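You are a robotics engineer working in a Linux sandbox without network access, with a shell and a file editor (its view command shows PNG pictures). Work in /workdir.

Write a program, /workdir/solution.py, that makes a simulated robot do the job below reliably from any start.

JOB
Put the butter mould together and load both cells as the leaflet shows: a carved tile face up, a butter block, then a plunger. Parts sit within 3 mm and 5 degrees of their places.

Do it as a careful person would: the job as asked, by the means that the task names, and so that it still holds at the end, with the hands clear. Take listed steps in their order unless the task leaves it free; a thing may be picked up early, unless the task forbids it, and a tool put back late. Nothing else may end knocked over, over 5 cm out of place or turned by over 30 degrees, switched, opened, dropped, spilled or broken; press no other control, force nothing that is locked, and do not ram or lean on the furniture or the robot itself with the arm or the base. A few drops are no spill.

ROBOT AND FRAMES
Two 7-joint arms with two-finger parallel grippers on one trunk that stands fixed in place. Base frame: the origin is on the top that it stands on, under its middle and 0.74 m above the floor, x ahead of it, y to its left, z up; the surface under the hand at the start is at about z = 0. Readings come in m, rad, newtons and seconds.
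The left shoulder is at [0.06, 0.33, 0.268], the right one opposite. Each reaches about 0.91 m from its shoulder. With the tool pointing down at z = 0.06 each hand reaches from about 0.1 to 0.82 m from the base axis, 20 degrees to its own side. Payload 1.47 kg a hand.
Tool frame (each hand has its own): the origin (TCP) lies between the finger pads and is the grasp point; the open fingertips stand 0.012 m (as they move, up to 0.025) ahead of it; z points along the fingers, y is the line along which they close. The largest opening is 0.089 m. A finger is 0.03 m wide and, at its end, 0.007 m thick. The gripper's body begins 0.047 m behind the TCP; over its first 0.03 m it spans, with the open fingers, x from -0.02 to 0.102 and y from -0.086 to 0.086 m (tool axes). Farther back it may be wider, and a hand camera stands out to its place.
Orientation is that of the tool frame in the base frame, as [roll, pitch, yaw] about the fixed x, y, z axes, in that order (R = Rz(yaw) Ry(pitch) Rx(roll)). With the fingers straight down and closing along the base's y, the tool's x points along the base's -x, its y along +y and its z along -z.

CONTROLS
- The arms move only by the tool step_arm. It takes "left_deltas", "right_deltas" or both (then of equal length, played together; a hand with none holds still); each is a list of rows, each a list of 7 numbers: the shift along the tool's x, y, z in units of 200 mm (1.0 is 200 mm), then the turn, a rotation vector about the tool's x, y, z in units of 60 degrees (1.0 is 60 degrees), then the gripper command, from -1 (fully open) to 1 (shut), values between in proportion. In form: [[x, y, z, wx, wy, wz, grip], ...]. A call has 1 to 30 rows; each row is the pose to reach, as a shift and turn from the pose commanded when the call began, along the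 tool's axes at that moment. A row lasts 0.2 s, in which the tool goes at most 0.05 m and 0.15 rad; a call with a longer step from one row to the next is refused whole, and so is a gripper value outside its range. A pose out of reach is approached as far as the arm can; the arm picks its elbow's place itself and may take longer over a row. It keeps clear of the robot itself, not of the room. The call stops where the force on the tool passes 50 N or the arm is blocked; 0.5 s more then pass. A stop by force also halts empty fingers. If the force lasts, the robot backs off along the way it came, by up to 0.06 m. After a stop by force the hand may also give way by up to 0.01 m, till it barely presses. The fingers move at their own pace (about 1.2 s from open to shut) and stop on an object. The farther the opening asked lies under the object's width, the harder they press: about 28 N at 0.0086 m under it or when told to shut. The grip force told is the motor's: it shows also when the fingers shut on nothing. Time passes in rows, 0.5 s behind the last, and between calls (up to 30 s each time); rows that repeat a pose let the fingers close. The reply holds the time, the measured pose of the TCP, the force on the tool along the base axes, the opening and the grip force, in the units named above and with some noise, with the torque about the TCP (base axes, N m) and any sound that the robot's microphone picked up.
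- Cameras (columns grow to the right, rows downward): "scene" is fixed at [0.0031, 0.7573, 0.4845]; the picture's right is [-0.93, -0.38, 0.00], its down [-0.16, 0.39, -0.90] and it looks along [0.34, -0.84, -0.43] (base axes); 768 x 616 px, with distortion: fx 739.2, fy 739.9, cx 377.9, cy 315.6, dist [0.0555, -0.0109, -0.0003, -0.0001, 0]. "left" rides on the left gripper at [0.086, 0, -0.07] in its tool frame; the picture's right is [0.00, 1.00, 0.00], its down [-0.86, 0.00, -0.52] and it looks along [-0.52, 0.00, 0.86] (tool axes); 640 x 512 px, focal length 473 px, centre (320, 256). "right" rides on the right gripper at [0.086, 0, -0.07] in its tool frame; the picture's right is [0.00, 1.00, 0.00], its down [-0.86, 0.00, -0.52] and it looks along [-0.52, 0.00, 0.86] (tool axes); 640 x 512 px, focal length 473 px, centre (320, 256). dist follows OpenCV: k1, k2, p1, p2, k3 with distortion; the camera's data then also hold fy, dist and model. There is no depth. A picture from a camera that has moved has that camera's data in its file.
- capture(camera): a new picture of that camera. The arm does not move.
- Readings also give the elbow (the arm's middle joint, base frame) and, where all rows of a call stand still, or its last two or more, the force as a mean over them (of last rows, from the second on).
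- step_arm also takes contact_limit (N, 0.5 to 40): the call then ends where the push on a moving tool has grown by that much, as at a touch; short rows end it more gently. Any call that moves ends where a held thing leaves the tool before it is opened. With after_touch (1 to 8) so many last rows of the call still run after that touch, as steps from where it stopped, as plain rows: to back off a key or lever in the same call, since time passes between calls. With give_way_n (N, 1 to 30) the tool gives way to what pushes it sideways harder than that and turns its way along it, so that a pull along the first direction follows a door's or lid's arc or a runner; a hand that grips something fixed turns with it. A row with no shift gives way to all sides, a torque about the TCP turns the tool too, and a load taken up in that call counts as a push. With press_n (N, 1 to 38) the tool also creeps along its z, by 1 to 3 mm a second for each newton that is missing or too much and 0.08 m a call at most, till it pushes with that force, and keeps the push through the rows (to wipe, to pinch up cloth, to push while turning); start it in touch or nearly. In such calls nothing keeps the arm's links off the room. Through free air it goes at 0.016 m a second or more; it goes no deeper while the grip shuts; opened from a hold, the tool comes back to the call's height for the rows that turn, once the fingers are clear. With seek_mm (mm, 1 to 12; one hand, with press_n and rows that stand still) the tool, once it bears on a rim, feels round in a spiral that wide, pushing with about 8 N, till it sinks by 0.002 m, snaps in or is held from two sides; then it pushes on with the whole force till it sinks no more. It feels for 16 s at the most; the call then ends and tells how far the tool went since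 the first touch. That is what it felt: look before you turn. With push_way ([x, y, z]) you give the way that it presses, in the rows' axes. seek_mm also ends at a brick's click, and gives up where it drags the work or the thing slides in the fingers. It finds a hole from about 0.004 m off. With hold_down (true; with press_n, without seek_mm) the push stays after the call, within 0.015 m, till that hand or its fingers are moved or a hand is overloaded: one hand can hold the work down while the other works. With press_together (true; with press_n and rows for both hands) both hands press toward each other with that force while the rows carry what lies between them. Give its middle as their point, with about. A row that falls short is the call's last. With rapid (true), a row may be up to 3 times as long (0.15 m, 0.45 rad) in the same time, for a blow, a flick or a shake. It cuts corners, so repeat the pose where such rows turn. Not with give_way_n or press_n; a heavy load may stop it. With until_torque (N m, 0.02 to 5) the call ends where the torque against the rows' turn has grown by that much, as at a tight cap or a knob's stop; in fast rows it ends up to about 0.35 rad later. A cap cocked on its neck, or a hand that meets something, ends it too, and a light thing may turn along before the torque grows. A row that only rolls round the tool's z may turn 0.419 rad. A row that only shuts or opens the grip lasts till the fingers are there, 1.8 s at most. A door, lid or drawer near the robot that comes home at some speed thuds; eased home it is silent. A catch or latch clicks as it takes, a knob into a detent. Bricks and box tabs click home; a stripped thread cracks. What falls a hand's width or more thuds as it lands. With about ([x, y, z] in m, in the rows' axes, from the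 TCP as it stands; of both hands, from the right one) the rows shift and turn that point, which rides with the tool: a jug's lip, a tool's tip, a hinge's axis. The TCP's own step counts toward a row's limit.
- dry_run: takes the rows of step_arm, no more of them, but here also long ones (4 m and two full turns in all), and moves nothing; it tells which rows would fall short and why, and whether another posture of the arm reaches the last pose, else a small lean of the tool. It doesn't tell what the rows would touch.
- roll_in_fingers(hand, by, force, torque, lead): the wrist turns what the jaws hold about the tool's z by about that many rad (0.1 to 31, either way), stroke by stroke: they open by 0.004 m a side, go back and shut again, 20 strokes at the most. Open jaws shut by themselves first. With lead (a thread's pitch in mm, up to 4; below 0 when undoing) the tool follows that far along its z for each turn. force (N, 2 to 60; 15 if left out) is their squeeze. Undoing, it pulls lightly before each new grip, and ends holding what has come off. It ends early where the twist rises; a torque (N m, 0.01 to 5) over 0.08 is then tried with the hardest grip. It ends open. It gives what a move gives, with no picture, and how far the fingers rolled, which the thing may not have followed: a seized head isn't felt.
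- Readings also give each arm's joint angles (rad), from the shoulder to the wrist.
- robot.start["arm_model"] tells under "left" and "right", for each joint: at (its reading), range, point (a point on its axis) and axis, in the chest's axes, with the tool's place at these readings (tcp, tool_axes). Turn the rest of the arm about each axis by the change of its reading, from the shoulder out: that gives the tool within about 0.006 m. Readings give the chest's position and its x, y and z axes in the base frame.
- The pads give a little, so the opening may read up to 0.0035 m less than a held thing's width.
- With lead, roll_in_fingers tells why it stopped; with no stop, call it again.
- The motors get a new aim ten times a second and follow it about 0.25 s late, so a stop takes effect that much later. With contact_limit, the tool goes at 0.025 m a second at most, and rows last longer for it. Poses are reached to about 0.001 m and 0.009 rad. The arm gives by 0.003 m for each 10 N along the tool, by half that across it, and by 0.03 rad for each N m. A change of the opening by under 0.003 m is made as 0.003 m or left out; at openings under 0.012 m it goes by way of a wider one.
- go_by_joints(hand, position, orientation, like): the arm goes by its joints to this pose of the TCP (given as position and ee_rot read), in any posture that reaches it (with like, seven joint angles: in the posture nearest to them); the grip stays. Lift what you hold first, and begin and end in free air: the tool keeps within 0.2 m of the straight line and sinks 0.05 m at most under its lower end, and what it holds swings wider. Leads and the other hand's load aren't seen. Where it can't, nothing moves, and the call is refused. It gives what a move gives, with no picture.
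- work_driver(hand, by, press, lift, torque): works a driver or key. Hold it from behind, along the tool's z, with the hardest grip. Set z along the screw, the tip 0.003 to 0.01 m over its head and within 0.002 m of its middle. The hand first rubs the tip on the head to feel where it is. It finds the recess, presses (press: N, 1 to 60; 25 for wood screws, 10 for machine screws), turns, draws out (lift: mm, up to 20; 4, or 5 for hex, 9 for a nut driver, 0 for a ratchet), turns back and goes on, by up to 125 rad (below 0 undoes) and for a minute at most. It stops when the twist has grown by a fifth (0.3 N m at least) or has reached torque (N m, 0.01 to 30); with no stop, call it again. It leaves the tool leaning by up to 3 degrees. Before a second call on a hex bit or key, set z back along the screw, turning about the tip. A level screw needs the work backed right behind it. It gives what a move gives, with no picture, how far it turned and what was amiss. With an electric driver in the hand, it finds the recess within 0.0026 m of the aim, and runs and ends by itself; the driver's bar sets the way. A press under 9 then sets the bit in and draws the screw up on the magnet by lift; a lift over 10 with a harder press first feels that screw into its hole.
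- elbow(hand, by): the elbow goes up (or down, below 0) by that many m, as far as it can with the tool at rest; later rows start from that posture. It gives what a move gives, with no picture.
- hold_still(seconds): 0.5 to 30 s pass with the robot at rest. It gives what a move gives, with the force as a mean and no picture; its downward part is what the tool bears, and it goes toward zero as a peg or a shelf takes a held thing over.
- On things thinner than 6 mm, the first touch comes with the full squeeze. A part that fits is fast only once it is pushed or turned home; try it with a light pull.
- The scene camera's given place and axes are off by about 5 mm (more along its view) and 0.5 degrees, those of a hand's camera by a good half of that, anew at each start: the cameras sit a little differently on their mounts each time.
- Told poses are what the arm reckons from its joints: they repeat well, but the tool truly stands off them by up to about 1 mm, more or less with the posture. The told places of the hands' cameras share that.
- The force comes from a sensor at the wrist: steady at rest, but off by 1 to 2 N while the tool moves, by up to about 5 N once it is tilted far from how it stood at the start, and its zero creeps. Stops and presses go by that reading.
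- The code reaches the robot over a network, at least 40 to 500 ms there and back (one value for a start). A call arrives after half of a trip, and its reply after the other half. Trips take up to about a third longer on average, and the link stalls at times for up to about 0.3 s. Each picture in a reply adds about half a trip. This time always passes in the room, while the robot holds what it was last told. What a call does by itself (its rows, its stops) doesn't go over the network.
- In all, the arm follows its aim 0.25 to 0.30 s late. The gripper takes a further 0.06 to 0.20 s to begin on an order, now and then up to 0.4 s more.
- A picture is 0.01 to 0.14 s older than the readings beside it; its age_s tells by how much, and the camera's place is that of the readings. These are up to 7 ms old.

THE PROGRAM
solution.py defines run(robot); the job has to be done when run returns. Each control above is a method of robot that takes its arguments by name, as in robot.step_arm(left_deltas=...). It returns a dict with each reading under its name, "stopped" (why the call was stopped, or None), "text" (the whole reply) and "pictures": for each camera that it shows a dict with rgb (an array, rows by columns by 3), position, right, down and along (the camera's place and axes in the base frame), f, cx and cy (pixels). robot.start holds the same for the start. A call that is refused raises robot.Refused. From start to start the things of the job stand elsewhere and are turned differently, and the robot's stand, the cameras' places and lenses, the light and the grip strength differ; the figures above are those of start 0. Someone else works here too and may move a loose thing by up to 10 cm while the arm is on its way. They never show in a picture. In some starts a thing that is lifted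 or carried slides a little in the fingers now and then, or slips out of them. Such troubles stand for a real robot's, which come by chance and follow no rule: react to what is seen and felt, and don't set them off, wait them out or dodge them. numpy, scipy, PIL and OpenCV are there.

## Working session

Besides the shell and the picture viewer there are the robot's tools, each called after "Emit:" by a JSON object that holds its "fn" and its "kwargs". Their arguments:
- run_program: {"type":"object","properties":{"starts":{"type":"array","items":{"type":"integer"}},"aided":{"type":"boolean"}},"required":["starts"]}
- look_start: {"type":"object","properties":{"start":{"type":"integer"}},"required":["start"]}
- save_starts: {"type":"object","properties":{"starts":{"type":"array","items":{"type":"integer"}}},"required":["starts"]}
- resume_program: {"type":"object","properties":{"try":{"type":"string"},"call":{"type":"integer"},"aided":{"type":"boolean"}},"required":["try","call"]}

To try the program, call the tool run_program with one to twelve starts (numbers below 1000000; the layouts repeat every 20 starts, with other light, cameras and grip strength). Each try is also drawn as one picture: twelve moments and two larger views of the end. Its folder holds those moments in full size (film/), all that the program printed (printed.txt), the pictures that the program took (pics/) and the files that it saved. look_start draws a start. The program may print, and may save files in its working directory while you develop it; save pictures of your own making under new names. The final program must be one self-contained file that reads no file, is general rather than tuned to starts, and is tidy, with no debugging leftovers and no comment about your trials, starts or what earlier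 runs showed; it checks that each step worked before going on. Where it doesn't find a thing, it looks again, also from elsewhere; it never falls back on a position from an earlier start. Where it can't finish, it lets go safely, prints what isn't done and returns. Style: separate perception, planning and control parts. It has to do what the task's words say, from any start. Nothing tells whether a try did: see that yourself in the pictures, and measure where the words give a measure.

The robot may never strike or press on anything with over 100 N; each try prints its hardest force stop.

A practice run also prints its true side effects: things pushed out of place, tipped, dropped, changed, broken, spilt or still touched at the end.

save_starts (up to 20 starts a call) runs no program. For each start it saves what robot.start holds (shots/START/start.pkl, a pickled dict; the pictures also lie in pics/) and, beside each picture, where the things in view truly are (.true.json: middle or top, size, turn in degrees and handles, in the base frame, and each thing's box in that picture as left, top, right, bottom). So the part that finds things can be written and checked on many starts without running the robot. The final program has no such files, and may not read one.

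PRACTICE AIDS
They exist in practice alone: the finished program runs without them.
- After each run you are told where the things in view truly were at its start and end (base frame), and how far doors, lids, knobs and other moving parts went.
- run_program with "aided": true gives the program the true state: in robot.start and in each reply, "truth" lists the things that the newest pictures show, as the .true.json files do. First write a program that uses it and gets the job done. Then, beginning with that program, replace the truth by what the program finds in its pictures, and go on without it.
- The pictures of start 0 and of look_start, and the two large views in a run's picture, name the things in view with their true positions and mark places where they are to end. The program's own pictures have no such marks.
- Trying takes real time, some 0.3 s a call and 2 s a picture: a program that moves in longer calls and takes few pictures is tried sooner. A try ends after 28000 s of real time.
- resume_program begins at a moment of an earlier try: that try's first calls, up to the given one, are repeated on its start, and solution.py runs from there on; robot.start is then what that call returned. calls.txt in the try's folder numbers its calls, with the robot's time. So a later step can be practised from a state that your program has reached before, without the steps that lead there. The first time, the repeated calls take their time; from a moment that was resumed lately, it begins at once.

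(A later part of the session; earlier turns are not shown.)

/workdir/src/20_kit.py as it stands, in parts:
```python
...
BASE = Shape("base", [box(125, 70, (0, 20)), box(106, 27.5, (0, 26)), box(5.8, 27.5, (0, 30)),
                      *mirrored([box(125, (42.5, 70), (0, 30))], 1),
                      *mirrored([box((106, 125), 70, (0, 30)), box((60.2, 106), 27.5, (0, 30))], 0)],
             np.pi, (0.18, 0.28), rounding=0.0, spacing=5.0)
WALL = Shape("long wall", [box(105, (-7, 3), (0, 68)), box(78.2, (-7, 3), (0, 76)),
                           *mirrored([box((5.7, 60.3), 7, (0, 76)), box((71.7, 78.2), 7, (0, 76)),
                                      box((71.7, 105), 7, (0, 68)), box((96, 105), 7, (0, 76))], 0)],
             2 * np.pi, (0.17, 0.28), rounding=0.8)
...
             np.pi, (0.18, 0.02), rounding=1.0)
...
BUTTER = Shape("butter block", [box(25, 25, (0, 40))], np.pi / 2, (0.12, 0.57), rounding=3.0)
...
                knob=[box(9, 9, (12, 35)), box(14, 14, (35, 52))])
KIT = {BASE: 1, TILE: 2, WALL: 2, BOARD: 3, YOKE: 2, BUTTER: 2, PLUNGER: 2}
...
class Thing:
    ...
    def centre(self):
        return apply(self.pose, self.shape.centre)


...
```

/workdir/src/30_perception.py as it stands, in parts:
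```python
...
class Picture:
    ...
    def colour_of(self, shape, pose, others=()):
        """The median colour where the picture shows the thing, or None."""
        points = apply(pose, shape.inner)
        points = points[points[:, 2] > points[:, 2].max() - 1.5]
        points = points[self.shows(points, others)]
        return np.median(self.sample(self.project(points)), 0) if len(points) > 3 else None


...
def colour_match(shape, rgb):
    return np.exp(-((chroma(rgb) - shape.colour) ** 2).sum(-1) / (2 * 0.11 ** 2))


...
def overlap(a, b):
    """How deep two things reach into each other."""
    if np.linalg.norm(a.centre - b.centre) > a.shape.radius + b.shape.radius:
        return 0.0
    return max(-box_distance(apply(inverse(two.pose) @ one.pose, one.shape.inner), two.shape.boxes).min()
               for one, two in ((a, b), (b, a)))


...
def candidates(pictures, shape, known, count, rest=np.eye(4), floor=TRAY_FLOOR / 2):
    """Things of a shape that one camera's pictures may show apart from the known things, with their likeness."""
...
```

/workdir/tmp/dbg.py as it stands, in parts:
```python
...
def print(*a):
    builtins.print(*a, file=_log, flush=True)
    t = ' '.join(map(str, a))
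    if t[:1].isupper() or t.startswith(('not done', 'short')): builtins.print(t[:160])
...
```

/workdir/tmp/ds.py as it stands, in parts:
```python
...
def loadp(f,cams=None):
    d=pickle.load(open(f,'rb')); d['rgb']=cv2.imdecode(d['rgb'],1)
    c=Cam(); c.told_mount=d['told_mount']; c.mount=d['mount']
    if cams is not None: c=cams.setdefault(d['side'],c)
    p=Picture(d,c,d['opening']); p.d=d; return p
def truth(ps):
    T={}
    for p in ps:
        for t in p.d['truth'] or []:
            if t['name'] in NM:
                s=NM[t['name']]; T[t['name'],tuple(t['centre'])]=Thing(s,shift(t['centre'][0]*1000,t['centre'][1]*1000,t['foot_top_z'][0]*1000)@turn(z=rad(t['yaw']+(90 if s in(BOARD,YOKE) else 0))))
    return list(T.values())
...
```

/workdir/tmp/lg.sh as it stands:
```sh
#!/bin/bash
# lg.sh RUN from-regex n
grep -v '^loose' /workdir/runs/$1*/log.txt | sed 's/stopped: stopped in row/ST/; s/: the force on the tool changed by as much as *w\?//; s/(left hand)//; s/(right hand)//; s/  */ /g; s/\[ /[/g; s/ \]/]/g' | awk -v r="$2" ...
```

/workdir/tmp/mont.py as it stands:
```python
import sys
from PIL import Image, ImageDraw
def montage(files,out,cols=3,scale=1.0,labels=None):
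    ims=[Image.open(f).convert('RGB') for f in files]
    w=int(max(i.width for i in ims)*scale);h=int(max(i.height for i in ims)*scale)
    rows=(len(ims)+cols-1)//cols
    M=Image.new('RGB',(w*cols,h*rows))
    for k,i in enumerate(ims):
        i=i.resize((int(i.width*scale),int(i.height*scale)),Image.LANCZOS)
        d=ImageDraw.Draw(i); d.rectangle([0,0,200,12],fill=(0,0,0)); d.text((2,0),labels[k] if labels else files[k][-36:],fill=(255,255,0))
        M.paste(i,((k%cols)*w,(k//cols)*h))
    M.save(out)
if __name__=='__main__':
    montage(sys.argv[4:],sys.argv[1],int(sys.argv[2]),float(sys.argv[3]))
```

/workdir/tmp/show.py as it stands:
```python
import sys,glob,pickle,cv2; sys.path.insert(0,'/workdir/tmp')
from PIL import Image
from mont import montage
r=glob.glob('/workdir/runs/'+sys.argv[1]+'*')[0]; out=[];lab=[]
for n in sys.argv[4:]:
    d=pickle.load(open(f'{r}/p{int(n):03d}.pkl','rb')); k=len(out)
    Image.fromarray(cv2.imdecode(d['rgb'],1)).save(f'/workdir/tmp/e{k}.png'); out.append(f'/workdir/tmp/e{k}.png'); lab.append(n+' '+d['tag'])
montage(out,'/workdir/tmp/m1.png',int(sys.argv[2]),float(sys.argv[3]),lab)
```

```bash
cd /workdir; tmp/lg.sh 014_start0 '^yoke' 200 | grep -E '^yoke|shut|held.*\*|down to|check|ST|Try' | head -22; echo; tmp/lg.sh 014_start7 '^yoke' 400 | grep -E '^yoke|shut|down to|check|Try' | awk '!/down to/||c++%4==0' | head -22; echo; for r in runs/014_*; do echo $r; grep -E '^[a-z].* (left|right) at|held.*\*' $r/log.txt | awk '/ at /{n=$1" "$2; next} {s=$0; gsub(/[][]/," ",s); split(s,a," "); if (a[5]>2||a[5]<-1.5||a[3]>1.5||a[3]<-1.5||a[7]>1||a[7]<-1) print "  ",n,a[2],a[3],a[5],a[7],a[9],a[10]}'; done; grep -h '^loose' runs/014_start0/log.txt | head -1
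```

```text
yoke left at 348.2 picture 43 lean 12 wrist 43 r 212
 shut 16.0 25.5 [-0.1 0.1 0.1] [0.4 -0.5 -0.17 0.02 0.03 0.07] [0.297, -0.391, -0.024, 2.983, 0.18, 0.723, -2.628]
 held tight [-0.29 -0.85 0.02 0. -0.08 -0.11] 0.92 0.93 44 *
 ST 3 [306.4 -119.7 121.4] [0.3 0.1 1.2] 16.0
 down to [0. -0.56 4.41 0.2 0.1 -0.14] True [0.3 0.1 1.2] [0.05, 0.03, 0.0]
 held tight [-0.02 -0.06 -0.11 0. -0.05 0.02] 0.96 0.96 44 *
 ST 4 [305.9 -119.6 121.5] [1.6 0.5 0.6] 16.0
 down to [0.55 -0.69 4.61 -0.43 -0.24 -0.07] True [1.6 0.5 0.6] [-0.01, -0.01, -0.02]
 held tight [0.02 -0.01 0.05 0.01 -0.04 -0.] 0.91 0.91 44 *
 ST 4 [306.2 -119.7 121.5] [2.4 0.4 0.8] 16.0
 down to [-0. -1.15 4.59 0.01 0.18 -0.05] True [2.4 0.4 0.8] [0.02, -0.03, -0.08]
 held tight [0.01 -0.03 -0.22 0. -0.04 0.1] 0.94 0.94 44 *
 ST 3 [306.6 -119.6 121.5] [0.1 0.3 0.9] 16.0
 down to [-0.24 -0.47 4.81 0.07 0.25 -0.15] True [0.1 0.3 0.9] [-0.04, 0.03, 0.01]
 held tight [0.06 -0.01 0.07 0.01 -0.07 -0.03] 0.97 0.97 44 *
 ST 4 [306.4 -119.5 121.6] [0.9 0.7 1.] 16.0
 down to [-0.89 -1.13 4.65 -0.06 0.12 0.18] True [0.9 0.7 1.] [0.01, 0.03, -0.03]
 held tight [-0.01 -0.06 0.16 0.01 -0.06 0.04] 0.88 0.87 53 *
 ST 3 [306.5 -120.7 121.5] [0.6 0.8 0.9] 16.0
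 down to [0.33 -0.84 4.55 0.06 -0.28 -0.09] True [0.6 0.8 0.9] [-0.1, 0.03, 0.03]
 held tight [0.03 -0.01 0.18 0.01 -0.05 -0.] 0.92 0.92 53 *
 ST 6 [304.4 -120.7 123.3] [0.2 0.8 0.4] 16.0

yoke left at 312.6 picture 43 lean -18 wrist 196 r 162
 shut 16.0 25.6 [-0.3 0.2 0.] [0.04 -0.21 1.32 0.06 0.07 0.07] [-0.62, -0.541, 0.656, 3.005, 0.473, 0.963, -0.138]
 down to [-0.28 0.31 4.58 -0.21 -0.1 -0.05] True [-0.4 0.7 0.1] [-0.06, -0.03, 0.0]
 down to [-0.02 0.31 4.67 0.05 0.11 0.16] True [-0.3 0.8 0.2] [-0.01, -0.04, 0.0]
Trying again: the yoke does not go in
yoke left at 438.5 picture 54 lean -18 wrist 197 r 160
 shut 16.0 24.5 [-0.6 0.6 -0.2] [-0.61 -0.59 0.28 -0.06 -0.03 -0.11] [-0.576, -0.541, 0.606, 3.012, 0.445, 0.963, -0.117]
 down to [0.16 0.48 3.68 0.19 0.13 0.11] True [-0.6 0.5 -0.1] [0.0, -0.07, -0.02]
 check [-0.1 0.07 -0.46 -0.61 0.27 0.11] 0.88 74 0.7 0.7
yoke left at 476.1 picture 58 lean -24 wrist 177 r 155
 shut 16.0 26.2 [-0.4 0.3 -0.4] [0.4 -0.08 0.41 0.15 0.17 0.14] [-0.742, -0.38, 0.471, 2.941, 0.185, 0.972, -0.178]
 down to [-0.18 -0.06 4.38 -0.31 0.36 0.15] True [-0.6 0.7 -0.1] [0.0, -0.06, -0.03]
 down to [0.97 0.79 4.4 0.38 -0.47 0.08] True [0.1 0.6 0.3] [-0.03, -0.09, 0.0]
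Trying again: the yoke does not go in
yoke left at 599.9 picture 69 lean -24 wrist 177 r 153
 shut 16.0 25.0 [-0.8 0.1 -0.3] [-0.04 0.34 0.3 -0.16 -0.07 -0.11] [-0.684, -0.374, 0.403, 2.944, 0.155, 0.976, -0.157]
 check [-0.58 -1.32 0.01 -0.45 0.16 0.43] 0.88 68 1.6 0.5
 shut 50.0 0.7 [-0.3 -0.4 0.2] [0.25 0.45 0.21 0.09 -0.23 0.39] [0.335, -0.232, -0.372, 2.875, -0.185, 0.49, -1.478]
Trying again: the fingers did not close on the butter block
 shut 48.8 0.0 [-0.5 -0.5 0.9] [-0.21 -0.01 1.1 0.21 -0.11 0.06] [0.335, -0.22, -0.38, 2.876, -0.18, 0.48, -1.508]
Trying again: the fingers did not close on the butter block
 shut 48.8 0.0 [0.1 0. 0.5] [-0.31 0.06 1.83 0.02 -0.17 -0.06] [0.328, -0.222, -0.374, 2.88, -0.182, 0.476, -1.513]

runs/014_start0
   carved tile tight 0.72 3.64 -0.09 0.98 0.99
   long wall tight -0.3 13.21 -0.06 0.95 0.93
   cross board wide 0.07 3.26 -0.77 0.97 0.96
   yoke left wide 1.94 3.24 -0.35 0.92 0.95
runs/014_start11
   yoke left wide -1.27 -1.28 14.87 0.97 0.99
   yoke left wide 0.97 -2.46 18.05 0.8 0.7
   yoke left tight 0.05 -4.25 0. 1.0 1.0
runs/014_start15
runs/014_start7
   cross board wide 1.92 -1.07 -0.45 0.96 0.98
   cross board wide 2.5 0.23 0.33 0.99 1.0
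   yoke left wide 2.19 0.97 -0.76 0.9 0.94
   yoke left wide 2.15 0.83 -0.74 0.96 0.98
   yoke left wide 2.8 0.04 0.02 0.96 0.96
loose [('oard', [309, 99, 2], 0.98), ('oard', [291, 145, 2], 0.98), ('yoke', [256, 250, 3], 0.97), ('oard', [272, 192, 3], 0.96), ('tile', [418, -285, 4], 0.95), ('nger', [413, -475, 2], 0.95), ('wall', [403, 256, 3], 0.95), ('lock', [416, -380, 1], 0.95), ('tile', [308, -281, 4], 0.95), ('yoke', [236, 302, 3], 0.93), ('nger', [303, -471, 3], 0.92), ('wall', [356, 237, 3], 0.89), ('lock', [268, -383, 2], 0.86)]
```

```bash
cd /workdir; tmp/lg.sh 014_start11 '^cross' 600 | grep -E '^yoke|^cross|held.*\*|down to|check|Try|find|short|ST|base' | grep -v '^ ST [0-9]* \[' | awk '/^yoke/{y++} y<2||/^yoke|check|Try|find|short/||t; /Try/&&y>=2{t=1}' | cut -c1-125 | tail -62
```

```text
 held tight [-0.01 0. 0.02 0.02 0.01 -0.01] 0.87 0.9 58 *
 base [-0.01 -0.25 0.15 0. 0. -0.08] 0.97 26
 down to [0.23 0.01 64.95 0.06 0.27 0.01] True [0.3 -0.4 0.6] [-0.04, 0.09, 0.02]
 held tight [0. -0. 0.01 0.02 0.01 0.02] 0.9 0.93 58 *
 base [0.01 0.21 -0.22 -0. -0. 0.04] 1.0 18
 down to [1.16 -0.98 65.22 -0.24 -0.2 0.01] True [-0.3 -0.7 0.5] [-0.02, 0.11, 0.0]
 held tight [-0.05 0. 0.04 0.02 0.02 -0.] 0.89 0.91 58 *
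 base [0.04 0.31 0.13 0. 0. -0.05] 1.0 18
 down to [0.13 -0.54 0.67 0.15 0.19 0.04] True [0.5 -0.2 1.1] [-0.03, 0.05, 0.03]
 base [0.19 -0.51 0.06 -0. 0. 0.03] 1.0 18
 check [0.36 -0.11 0.86 0.21 0.14 0.58] 1.0 38 0.9 1.3
cross board left at 399.1 picture 48 lean -24 wrist 173 r 131
 held tight [0.54 1.08 -0.77 -0.03 0.08 0.22] 0.9 0.93 57 *
 base [-0.02 -0.24 -0.06 0. 0. 0.25] 1.0 16
 down to [0.59 -0.43 64.57 -0.22 -0.07 -0.03] True [-0.3 -0.5 0.6] [-0.01, 0.08, -0.01]
 held tight [0.1 0.04 -0.05 -0.02 0.03 0.03] 0.9 0.92 59 *
 base [-0.24 -0.23 0.35 0. -0. -0.27] 0.96 27
 down to [1.18 -0.34 64.57 -0.34 -0.1 -0.08] True [-0.4 -0.6 0.7] [-0.02, 0.08, 0.0]
 held tight [0.06 0.02 -0.06 -0.01 0.02 -0.01] 0.87 0.9 59 *
 base [0.11 0.23 -0.12 -0. 0. 0.03] 0.95 19
 down to [0.5 -0.9 64.51 -0.14 0.4 -0.1] True [0.3 -0.7 0.5] [0.06, 0.17, 0.06]
 held tight [0.01 0. -0.02 0. 0.02 -0.01] 0.89 0.92 59 *
 base [-0.44 -0.05 0.09 0. -0. -0.19] 0.92 25
 down to [-0.03 -0.74 0.63 -0.14 0.26 0.02] True [0.7 -0.4 0.7] [0.06, 0.11, 0.04]
 base [0.36 0.25 -0.16 -0. 0. 0.21] 1.0 13
 check [0.29 -0.09 0.98 0.05 0.44 0.07] 0.87 38 1.3 1.1
yoke left at 463.7 picture 55 lean -24 wrist 152 r 159
 held wide [0.35 1.31 -0.5 0. -0.05 -0.21] 0.84 0.9 58 *
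 base [-0.17 -0.2 -0.09 0. -0. -0.18] 1.0 26
 down to [0.48 -0.45 4.98 0.19 -0.11 0.01] True [0.4 -0.5 1.] [0.06, 0.04, 0.02]
 held wide [-0.3 0.07 0.36 0.01 -0.32 -0.08] 0.91 0.96 58 *
 base [0.24 0.49 0.1 -0. 0. 0.13] 1.0 25
 down to [0.51 -0.44 4.5 -0.07 -0.08 -0.03] True [-0.2 -0.5 0.7] [0.09, 0.11, 0.01]
 held wide [-0.1 0.01 0.1 0. -0.08 0.02] 0.93 0.97 58 *
 base [-0.13 -0.08 -0.02 -0. -0. 0.01] 1.0 25
 down to [1.07 -1.34 4.47 -0.33 -0.28 0.11] True [-0.4 -0.6 0.6] [0.1, 0.13, 0.1]
 held wide [-0. -0.01 -0.01 0. -0.05 -0.01] 0.97 0.98 58 *
 base [-0.02 -0.02 0. 0. -0. 0.02] 1.0 25
 down to [0.41 0.28 4.7 0.31 -0.06 0.13] True [0.5 -0.2 0.6] [0.09, 0.08, 0.04]
 held tight [-0.03 -0.01 0.04 0.01 -0.03 0.01] 0.97 0.98 58 *
 base [0.04 -0.54 -0.07 0. -0. -0.1] 1.0 26
 down to [-0.26 -0.28 4.56 -0.16 0.09 -0.02] True [0.2 -0.8 0.3] [0.1, 0.11, 0.0]
 held tight [-0.05 0.01 0.06 0.02 -0.02 0.02] 1.0 1.0 58 *
 base [-0.09 0.51 0.05 0. 0. -0.02] 1.0 26
 down to [0.26 0.05 4.5 0.34 -0.12 0.22] True [0. -0.5 0.8] [0.06, 0.06, 0.06]
 held tight [0.02 -0. -0.03 0.01 -0.02 -0.02] 0.93 0.97 58 *
 base [0.06 -0.07 -0.03 -0. -0. 0.01] 1.0 26
 down to [0.39 -0.26 14.1 -0.13 0.02 0.1] True [-0.4 -0.5 -0.5] [0.04, 0.1, 0.02]
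 held tight [0.02 0. -0.03 0.01 -0.02 0.01] 0.95 0.98 58 *
 base [0.05 -0. 0.05 -0. 0. 0.12] 1.0 25
 down to [0.18 0.06 4.66 -0.01 -0.08 0.09] True [0.9 -0.7 0.4] [0.12, 0.1, 0.05]
Trying again: the yoke does not go in
find base 0.88
yoke left at 612.8 picture 66 lean -24 wrist 152 r 158
 check [-0.79 1.33 -0.51 -0.5 0.66 0.3] 0.96 70 2.6 0.9
yoke left at 661.2 picture 71 lean -18 wrist 138 r 192
short left [315. 112. 133.] [0.81 -0.58 -4.11 -0. 0.01 0.] [0.223, -0.108, 0.564, 2.395, -0.096, 1.122, -0.436]
short left [323. 122. 117.] [-1.65 -1.45 -3.29 0. 0.01 0.01] [0.262, 0.14, 0.593, 2.229, -0.332, 1.344, -0.293]
Trying again: the mould is not where it was seen
find base 0.42
find base 0.47
find base 0.61
```

```bash
cd /workdir; python3 tmp/show.py 014_start11 4 0.75 33 34 35 36 82 83 84 85
```

```text
(no output)
```

View /workdir/tmp/m1.png

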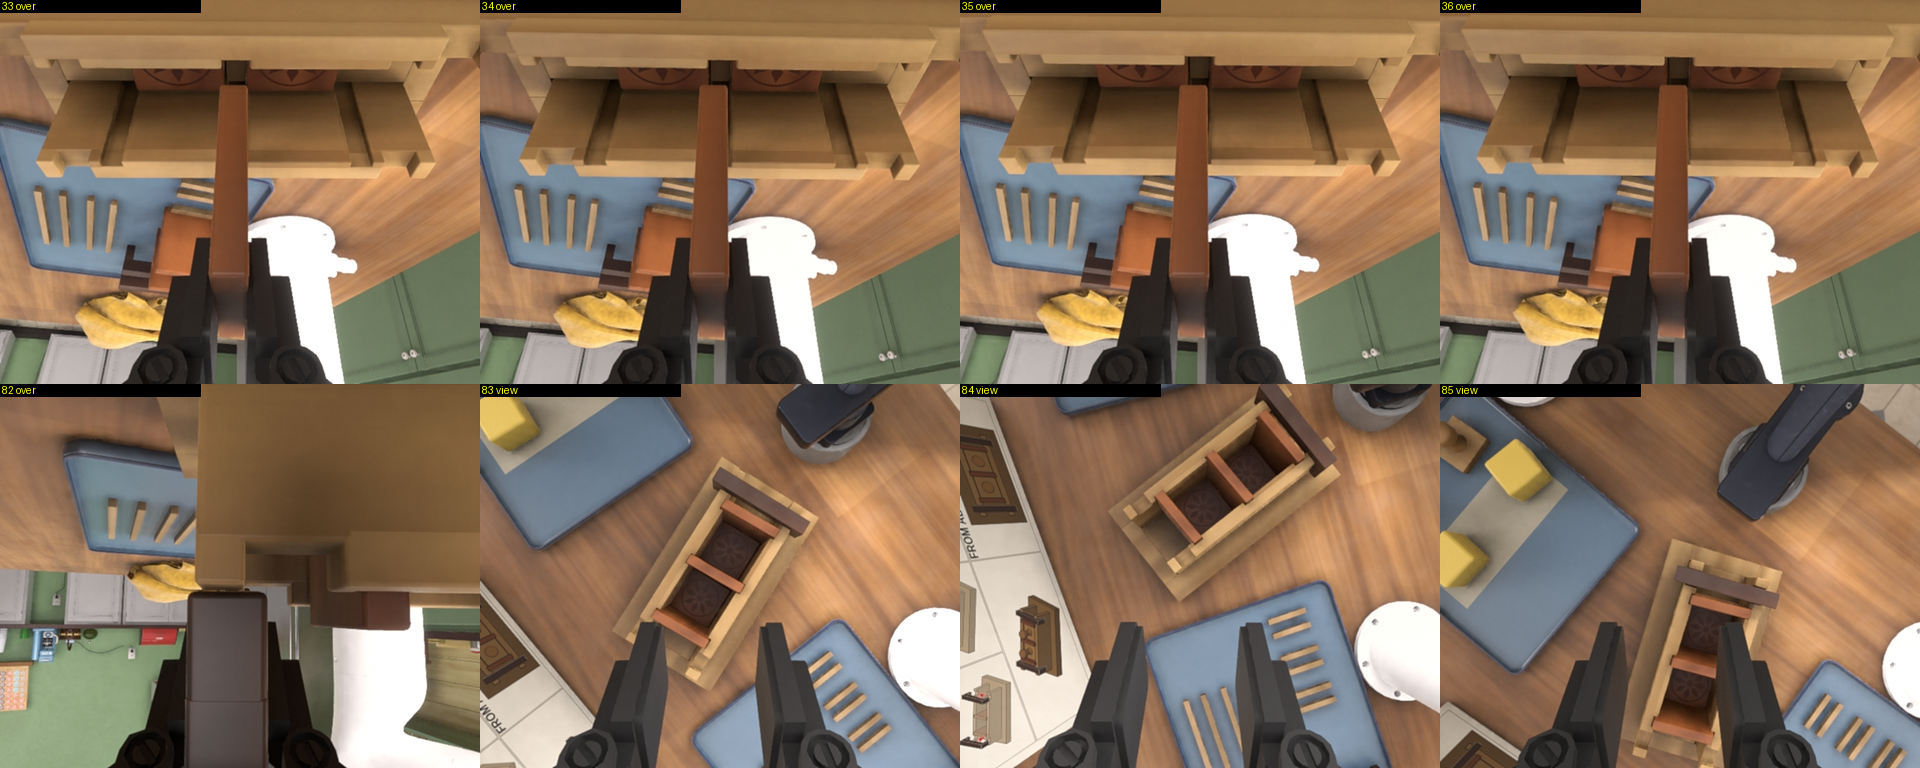

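```bash
cd /workdir; tmp/lg.sh 014_start11 'at 661.2' 600 | grep -E 'held.*\*|down to|shut|hover|down \[' | cut -c1-110 | head -14; for r in runs/014_*; do echo -n "$r: "; grep -E '^[a-z].* (left|right) at|down to' $r/log.txt | awk '/ at /{if(n)printf "%s/%s:%d ",n,l,c; n=substr($1,1,2); for(i=1;i<NF;i++)if($i=="lean")l=$(i+1); c=0; next} {c++} END{printf "%s/%s:%d\n",n,l,c}'; done
cat > tmp/t8.py <<'E'
exec(open('/workdir/tmp/ds.py').read())
for r in sorted(glob.glob('/workdir/runs/00[78]_*')+glob.glob('/workdir/runs/014*'))[int(sys.argv[1])::2]:
    cams={};ps=[loadp(f,cams) for f in sorted(glob.glob(r+'/p*.pkl'))[:6]];th=truth(ps); out=[]
    known=[t for t in th if t.shape is BASE]
    for s in (WALL,BOARD,YOKE,TILE,BUTTER,PLUNGER):
        C=[c for side in('left','right') for c in candidates([p for p in ps if p.d['side']==side],s,known,KIT[s])]
        tr=[]
        for t in th:
            if t.shape is s:
                m=[(sc,f) for sc,f in C if np.linalg.norm(t.centre-f.centre)<9]
                if not m: tr.append((0,0)); continue
                sc,f=max(m,key=lambda x:x[0]); cols=[colour_match(s,c) for c in (p.colour_of(s,f.pose,known) for p in ps) if c is not None]
                tr.append((sc,max(cols,default=0)))
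        fa=[(sc,f) for sc,f in C if all(overlap(f,t)<=0 for t in th)]
        o=f"{s.name[-4:]} {min(tr)[0]:.2f}c{min(t[1] for t in tr):.2f}" if tr else ''
        if fa:
            sc,f=max(fa,key=lambda x:x[0])
            if sc>0.55: o+=f" F{sc:.2f}c{max([colour_match(s,c) for c in (p.colour_of(s,f.pose,known) for p in ps) if c is not None],default=0):.2f}@{f.centre[:2].round()}"
        out.append(o)
    print(r[14:],' | '.join(out),flush=True)
E
(python3 tmp/t8.py 0 > tmp/o0.txt & python3 tmp/t8.py 1 > tmp/o1.txt; wait); cat tmp/o0.txt tmp/o1.txt
```

```text
 hover [-0.94 -0.07 -0.11 0. 0. 0.09] [0.96] 72
 down [-0.07 -0.12 0.15 -0. 0. -0.01] [0.97] 72
 shut 15.9 25.2 [0. -0.5 -0.2] [0.22 -0.29 -0.34 0.04 0.02 -0.16] [-0.468, -0.382, -0.173, 2.964, -0.318, 0.84
 held tight [0.31 1.29 -1. 0. 0.01 -0.14] 0.9 0.94 59 *
 down to [0.55 -0.65 26.09 -0.3 -0.12 -0.11] True [-0.3 -0.4 0.9] [0.02, 0.01, -0.01]
 held tight [0.13 0.1 -0.13 -0. 0.07 -0.02] 0.86 0.93 59 *
 down to [0.36 -0.46 27.02 0.09 0.15 -0.02] True [-1. -0.4 0.4] [0.03, 0.04, -0.03]
 held tight [0.04 0.01 -0.04 0. 0.03 -0.] 0.85 0.91 59 *
 down to [0.58 0.56 9.21 0.2 0.01 -0.09] True [0.3 -1.3 0.7] [-0.02, -0.06, 0.01]
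 held tight [-0.01 0.01 -0.01 -0. 0.11 -0.] 0.83 0.88 59 *
 down to [0.32 -0.67 28.23 -0.19 0.07 -0.07] True [-0.7 -0.5 0.7] [0.05, 0.05, -0.03]
 held wide [0.08 -0. -0.17 -0. 0.43 0.05] 0.87 0.93 59 *
 down to [1.06 -0.4 21.39 -0.04 -0.02 0.23] True [0.7 -1.4 1.] [0.03, -0.05, 0.02]
 held wide [-0.06 -0.01 0.02 0.01 0.25 -0.03] 0.87 0.94 59 *
runs/014_start0: ca/0:1 ca/0:1 lo/0:1 lo/0:1 cr/0:2 cr/0:1 cr/0:1 yo/12:8 yo/0:0 yo/0:0 yo/-18:1 bu/0:0 bu/0:0 bu/0:0 bu/0:0 bu/-12:0 bu/0:0 bu/0:0 bu/0:0
runs/014_start11: ca/-6:1 ca/0:1 lo/12:1 lo/0:1 cr/-24:4 cr/-24:8 cr/-24:4 yo/-24:8 yo/-24:2 yo/-18:7
runs/014_start15: ca/0:1 ca/-12:0 ca/18:0 ca/-12:0
runs/014_start7: ca/0:1 ca/-24:1 lo/0:1 lo/0:1 cr/0:1 cr/6:2 cr/-18:1 yo/-18:8 yo/-18:1 yo/-24:8 yo/-24:1 bu/0:0 bu/0:0 bu/0:0 bu/0:0 bu/0:0 bu/0:0 bu/0:0 bu/0:0
007_start25 wall 0.93c0.98 | oard 0.95c0.98 | yoke 0.92c0.96 F0.57c0.93@[ 419. -122.] | tile 0.97c0.98 | lock 0.99c0.99 | nger 0.99c0.99 F0.67c0.78@[245. 211.]
008_start14 wall 0.93c0.99 | oard 0.93c0.98 | yoke 0.97c0.97 | tile 0.96c0.98 | lock 0.95c0.93 F0.56c0.74@[232. 543.] | nger 0.98c0.95
008_start17 wall 0.91c0.99 | oard 0.82c0.99 | yoke 0.94c1.00 | tile 0.88c0.97 | lock 0.95c0.90 F0.56c0.79@[226. 554.] | nger 0.98c0.96
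008_start31 wall 0.85c0.99 | oard 0.90c0.99 | yoke 0.92c0.95 | tile 0.98c0.98 | lock 0.96c0.89 | nger 0.94c0.89 F0.65c1.00@[499.  -3.]
008_start62 wall 0.90c0.96 | oard 0.96c0.92 | yoke 0.97c0.91 | tile 0.97c0.99 | lock 0.97c1.00 | nger 0.98c0.99
014_start0 wall 0.85c0.93 | oard 0.92c0.99 | yoke 0.92c0.93 | tile 0.94c0.94 | lock 0.85c0.82 F0.56c0.65@[230. 551.] | nger 0.93c0.77
014_start15 wall 0.91c1.00 | oard 0.98c0.98 | yoke 0.97c0.98 | tile 0.91c0.98 | lock 0.91c0.98 F0.56c0.65@[238. 550.] | nger 0.98c0.95
007_start36 wall 0.93c0.98 | oard 0.98c0.93 | yoke 0.95c0.98 | tile 0.97c0.99 | lock 0.80c0.79 F0.62c0.75@[231. 449.] | nger 0.97c0.97
008_start15 wall 0.91c0.98 | oard 0.94c0.98 | yoke 0.96c0.99 | tile 0.87c0.99 | lock 0.93c0.98 F0.57c0.66@[233. 548.] | nger 0.98c0.97
008_start19 wall 0.87c0.95 | oard 0.92c0.91 | yoke 0.89c0.90 | tile 0.99c1.00 | lock 0.95c0.97 F0.56c0.67@[229. 494.] | nger 0.99c0.97 F0.62c0.89@[291. -26.]
008_start43 wall 0.92c0.98 | oard 0.95c0.95 | yoke 0.95c0.93 | tile 0.97c0.97 | lock 0.95c0.94 F0.64c0.81@[231. 546.] | nger 0.99c0.97
008_start9 wall 0.87c0.98 | oard 0.85c0.98 | yoke 0.89c0.95 | tile 0.93c0.93 | lock 0.90c0.78 F0.56c0.54@[199. 585.] | nger 0.97c0.94 F0.60c0.96@[519.  12.]
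014_start11 wall 0.87c0.71 | oard 0.81c0.73 | yoke 0.78c0.53 F0.60c0.51@[ 260. -585.] | tile 0.98c0.96 | lock 0.93c0.85 | nger 0.96c0.95 F0.57c0.70@[328. 544.]
014_start7 wall 0.85c0.86 | oard 0.88c0.88 | yoke 0.93c0.79 | tile 0.95c0.96 | lock 0.98c0.98 | nger 0.97c0.97
```

```bash
cd /workdir; ls; ls src tmp runs; wc -l src/*; cat src/10_geometry.py src/20_kit.py
```

```text
data
pics
runs
shots
solution.py
src
start0
tmp
runs:
002_start12
003_start0
004_start0
005_start0
006_start0
007_start25
007_start36
008_start14
008_start15
008_start17
008_start19
008_start31
008_start43
008_start62
008_start9
009_start0
010_start0
011_start0
012_start0
013_start0
014_start0
014_start11
014_start15
014_start7

src:
10_geometry.py
20_kit.py
30_perception.py
40_planning.py
50_control.py
60_job.py

tmp:
build.sh
calib.py
dbg.py
devfit.py
ds.py
e0.png
e1.png
e10.png
e11.png
e12.png
e13.png
e14.png
e15.png
e16.png
e17.png
e18.png
e19.png
e2.png
e3.png
e4.png
e5.png
e6.png
e7.png
e8.png
e9.png
explore_head.py
lg.sh
m1.png
m2.png
mont.py
o0
o0.txt
o1
o1.txt
run_survey.py
show.py
side.py
sub.py
t1.py
t2.py
t3.py
t4.py
t5.py
t6.py
t7.py
t8.py
util.py
x_reach.py
  113 src/10_geometry.py
   90 src/20_kit.py
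  408 src/30_perception.py
  142 src/40_planning.py
  142 src/50_control.py
  317 src/60_job.py
 1212 total
"""Assembles the butter mould in the leaflet's order and loads both of its cells.

Sections: geometry, the kit, perception, planning, control, the job.
Lengths are in mm, angles in rad, poses are 4 x 4 matrices in the base frame.
"""
import itertools

import cv2
import numpy as np
from scipy import ndimage
from scipy.spatial.transform import Rotation

rad = np.radians


# ------------------------------------------------------------------ geometry

def make_pose(position=(0, 0, 0), rotation=None):
    pose = np.eye(4)
    pose[:3, 3] = position
    if rotation is not None:
        pose[:3, :3] = rotation
    return pose


def shift(x=0.0, y=0.0, z=0.0):
    return make_pose((x, y, z))


def turn(x=0.0, y=0.0, z=0.0):
    return make_pose(rotation=Rotation.from_rotvec([x, y, z]).as_matrix())


def from_twist(twist):
    return shift(*twist[:3]) @ turn(*twist[3:])


def to_twist(pose):
    return np.r_[pose[:3, 3], Rotation.from_matrix(pose[:3, :3]).as_rotvec()]


def inverse(pose):
    return make_pose(-pose[:3, :3].T @ pose[:3, 3], pose[:3, :3].T)


def apply(pose, points):
    return points @ pose[:3, :3].T + pose[:3, 3]


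def wrap(angle, period=2 * np.pi):
    return (angle + period / 2) % period - period / 2


def yaw_of(pose):
    return np.arctan2(pose[1, 0], pose[0, 0])


def tilt_of(pose):
    return np.arccos(np.clip(pose[2, 2], -1, 1))


def box(x, y, z):
    """Low and high corner of a box; a single number stands for a span about zero."""
    spans = [sorted(s) if np.ndim(s) else (-s, s) for s in (x, y, z)]
    return np.array(spans, float).T


def rays_hit(origin, points, boxes, margin):
    """Tells for each point whether a box, grown by the margin, lies between it and the origin."""
    way = (origin - points)[:, None, :]
    way = np.where(np.abs(way) < 1e-9, 1e-9, way)
    a = (boxes[:, 0] - margin - points[:, None, :]) / way
    b = (boxes[:, 1] + margin - points[:, None, :]) / way
    enter, leave = np.minimum(a, b).max(2), np.maximum(a, b).min(2)
    return ((enter < leave) & (leave > 0) & (enter < 1)).any(1)


def outer_edges(boxes):
    """The convex edges of a union of boxes: both end points and the normals of both faces."""
    cuts = [np.unique(boxes[:, :, k]) for k in range(3)]
    middles = np.stack(np.meshgrid(*[(c[1:] + c[:-1]) / 2 for c in cuts], indexing="ij"), -1)
    inside = (middles[..., None, :] > boxes[:, 0]) & (middles[..., None, :] < boxes[:, 1])
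    filled = np.pad(inside.all(-1).any(-1), 1).astype(int)
    edges = []
    for k in range(3):
        i, j = [a for a in range(3) if a != k]
        cells = filled.transpose(i, j, k)
        around = {(-1, -1): cells[:-1, :-1], (1, -1): cells[1:, :-1],
                  (-1, 1): cells[:-1, 1:], (1, 1): cells[1:, 1:]}
        alone = sum(around.values()) == 1
        for (di, dj), solid in around.items():
            convex = solid * alone
            for a, b in zip(*np.nonzero(convex.any(2))):
                for run_ends in np.flatnonzero(np.diff(convex[a, b])).reshape(-1, 2):
                    ends = np.zeros((2, 3))
                    ends[:, i], ends[:, j], ends[:, k] = cuts[i][a], cuts[j][b], cuts[k][run_ends]
                    edges.append((*ends, -np.eye(3)[[i, j]] * [[di], [dj]]))
    return edges


def box_distance(points, boxes):
    """Signed distance from each point to the nearest of the boxes."""
    outside = np.maximum(boxes[:, 0] - points[:, None], points[:, None] - boxes[:, 1])
    return (np.linalg.norm(np.maximum(outside, 0), axis=2) + np.minimum(outside.max(2), 0)).min(1)


def fill_boxes(boxes, spacing):
    """A grid of points through each of the boxes, corners included."""
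    grids = []
    for low, high in boxes:
        lines = [np.linspace(a, b, int(np.ceil((b - a) / spacing)) + 1) for a, b in zip(low, high)]
        grids.append(np.stack(np.meshgrid(*lines), -1).reshape(-1, 3))
    return np.vstack(grids)


# ------------------------------------------------------------------- the kit

class Shape:
    """A part as boxes about the middle of its underside, with short pieces of its edges."""

    def __init__(self, name, boxes, symmetry, colour, rounding=0.5, knob=(), spacing=4.0):
        self.name, self.symmetry, self.colour = name, symmetry, np.array(colour)
        self.rounding = rounding
        self.boxes = np.array(list(boxes) + list(knob))
        self.low, self.high = self.boxes[:, 0].min(0), self.boxes[:, 1].max(0)
        self.centre = (self.low + self.high) / 2
        self.body = fill_boxes(self.boxes, 8.0)
        pieces = []
        for edge, (a, b, faces) in enumerate(outer_edges(np.array(boxes))):
            length = np.linalg.norm(b - a)
            way, usable = (b - a) / length, length - 2 * (0.3 + rounding)
            count = max(1, round(usable / spacing))
            pieces += [((a + b) / 2 + way * usable * ((k + 0.5) / count - 0.5), way * usable / count / 2, faces, edge)
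                       for k in range(count)]
        self.points, self.spans, self.faces, self.edge_of = map(np.array, zip(*pieces))
        self.inner = fill_boxes(np.array(boxes) + [[2.0], [-2.0]], 6.0)
        self.radius = np.linalg.norm(self.high - self.low) / 2

    def outline(self, eye, index):
        """Where rounded edge pieces show from the eye, and which of them lie between two faces in sight."""
        points, faces = self.points[index], self.faces[index]
        first, second = np.einsum("nfk,nk->fn", faces, eye - points)
        crease = (first > 0) & (second > 0)
        angle = np.where(crease, np.pi / 4, np.arctan2(np.abs(first), np.abs(second)))
        inward = np.c_[1 - np.cos(angle), 1 - np.sin(angle)]
        return points - self.rounding * np.einsum("nf,nfk->nk", inward, faces), crease

    def resting(self, rest, position, yaw):
        """The pose in which the part, turned to a rest, stands with its middle over the position."""
        turned = turn(z=yaw) @ rest @ shift(*-self.centre)
        return shift(*position) @ shift(z=-apply(turned, self.body)[:, 2].min()) @ turned


def mirrored(boxes, axis):
    boxes = np.array(boxes)
    other = boxes.copy()
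    other[:, :, axis] = -boxes[:, ::-1, axis]
    return [*boxes, *other]


BASE = Shape("base", [box(125, 70, (0, 20)), box(106, 27.5, (0, 26)), box(5.8, 27.5, (0, 30)),
                      *mirrored([box(125, (42.5, 70), (0, 30))], 1),
                      *mirrored([box((106, 125), 70, (0, 30)), box((60.2, 106), 27.5, (0, 30))], 0)],
             np.pi, (0.18, 0.28), rounding=0.0, spacing=5.0)
WALL = Shape("long wall", [box(105, (-7, 3), (0, 68)), box(78.2, (-7, 3), (0, 76)),
                           *mirrored([box((5.7, 60.3), 7, (0, 76)), box((71.7, 78.2), 7, (0, 76)),
                                      box((71.7, 105), 7, (0, 68)), box((96, 105), 7, (0, 76))], 0)],
             2 * np.pi, (0.17, 0.28), rounding=0.8)
BOARD = Shape("cross board", [box(31, 5, (0, 74))], np.pi, (0.39, 0.28), rounding=1.0)
YOKE = Shape("yoke", [box(53.5, 8, (20, 36)), *mirrored([box((43.2, 53.5), 8, (0, 36))], 0)],
             np.pi, (0.18, 0.02), rounding=1.0)
TILE = Shape("carved tile", [box(26, 26, (0, 16))], np.pi / 2, (0.37, 0.14), rounding=1.0)
BUTTER = Shape("butter block", [box(25, 25, (0, 40))], np.pi / 2, (0.12, 0.57), rounding=3.0)
PLUNGER = Shape("plunger", [box(26, 26, (0, 12))], np.pi / 2, (0.21, 0.28), rounding=1.0,
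                knob=[box(9, 9, (12, 35)), box(14, 14, (35, 52))])
KIT = {BASE: 1, TILE: 2, WALL: 2, BOARD: 3, YOKE: 2, BUTTER: 2, PLUNGER: 2}
TRAY_FLOOR = 4.0


class Thing:
    """One part of the kit, where it was last seen and, once seated, its place in the base's frame."""

    def __init__(self, shape, pose, place=None):
        self.shape, self.pose, self.place = shape, pose, place

    @property
    def centre(self):
        return apply(self.pose, self.shape.centre)


FULL_OPENING = 88.7


def fingertip_reach(opening):
    """How far the fingertips stand ahead of the TCP; they swing on 55 mm links."""
    return np.sqrt(55.0 ** 2 - (opening / 2 - 8.9) ** 2) - 30.0


def finger_boxes(opening):
    tip, inner = fingertip_reach(opening), opening / 2
    return np.array(mirrored([box(15.5, (inner, inner + 7), (tip - 17, tip)),
                              box(15.5, (inner, inner + 12), (tip - 40, tip - 17)),
                              box(18, (inner, inner + 20), (tip - 55, tip - 40))], 1))
```

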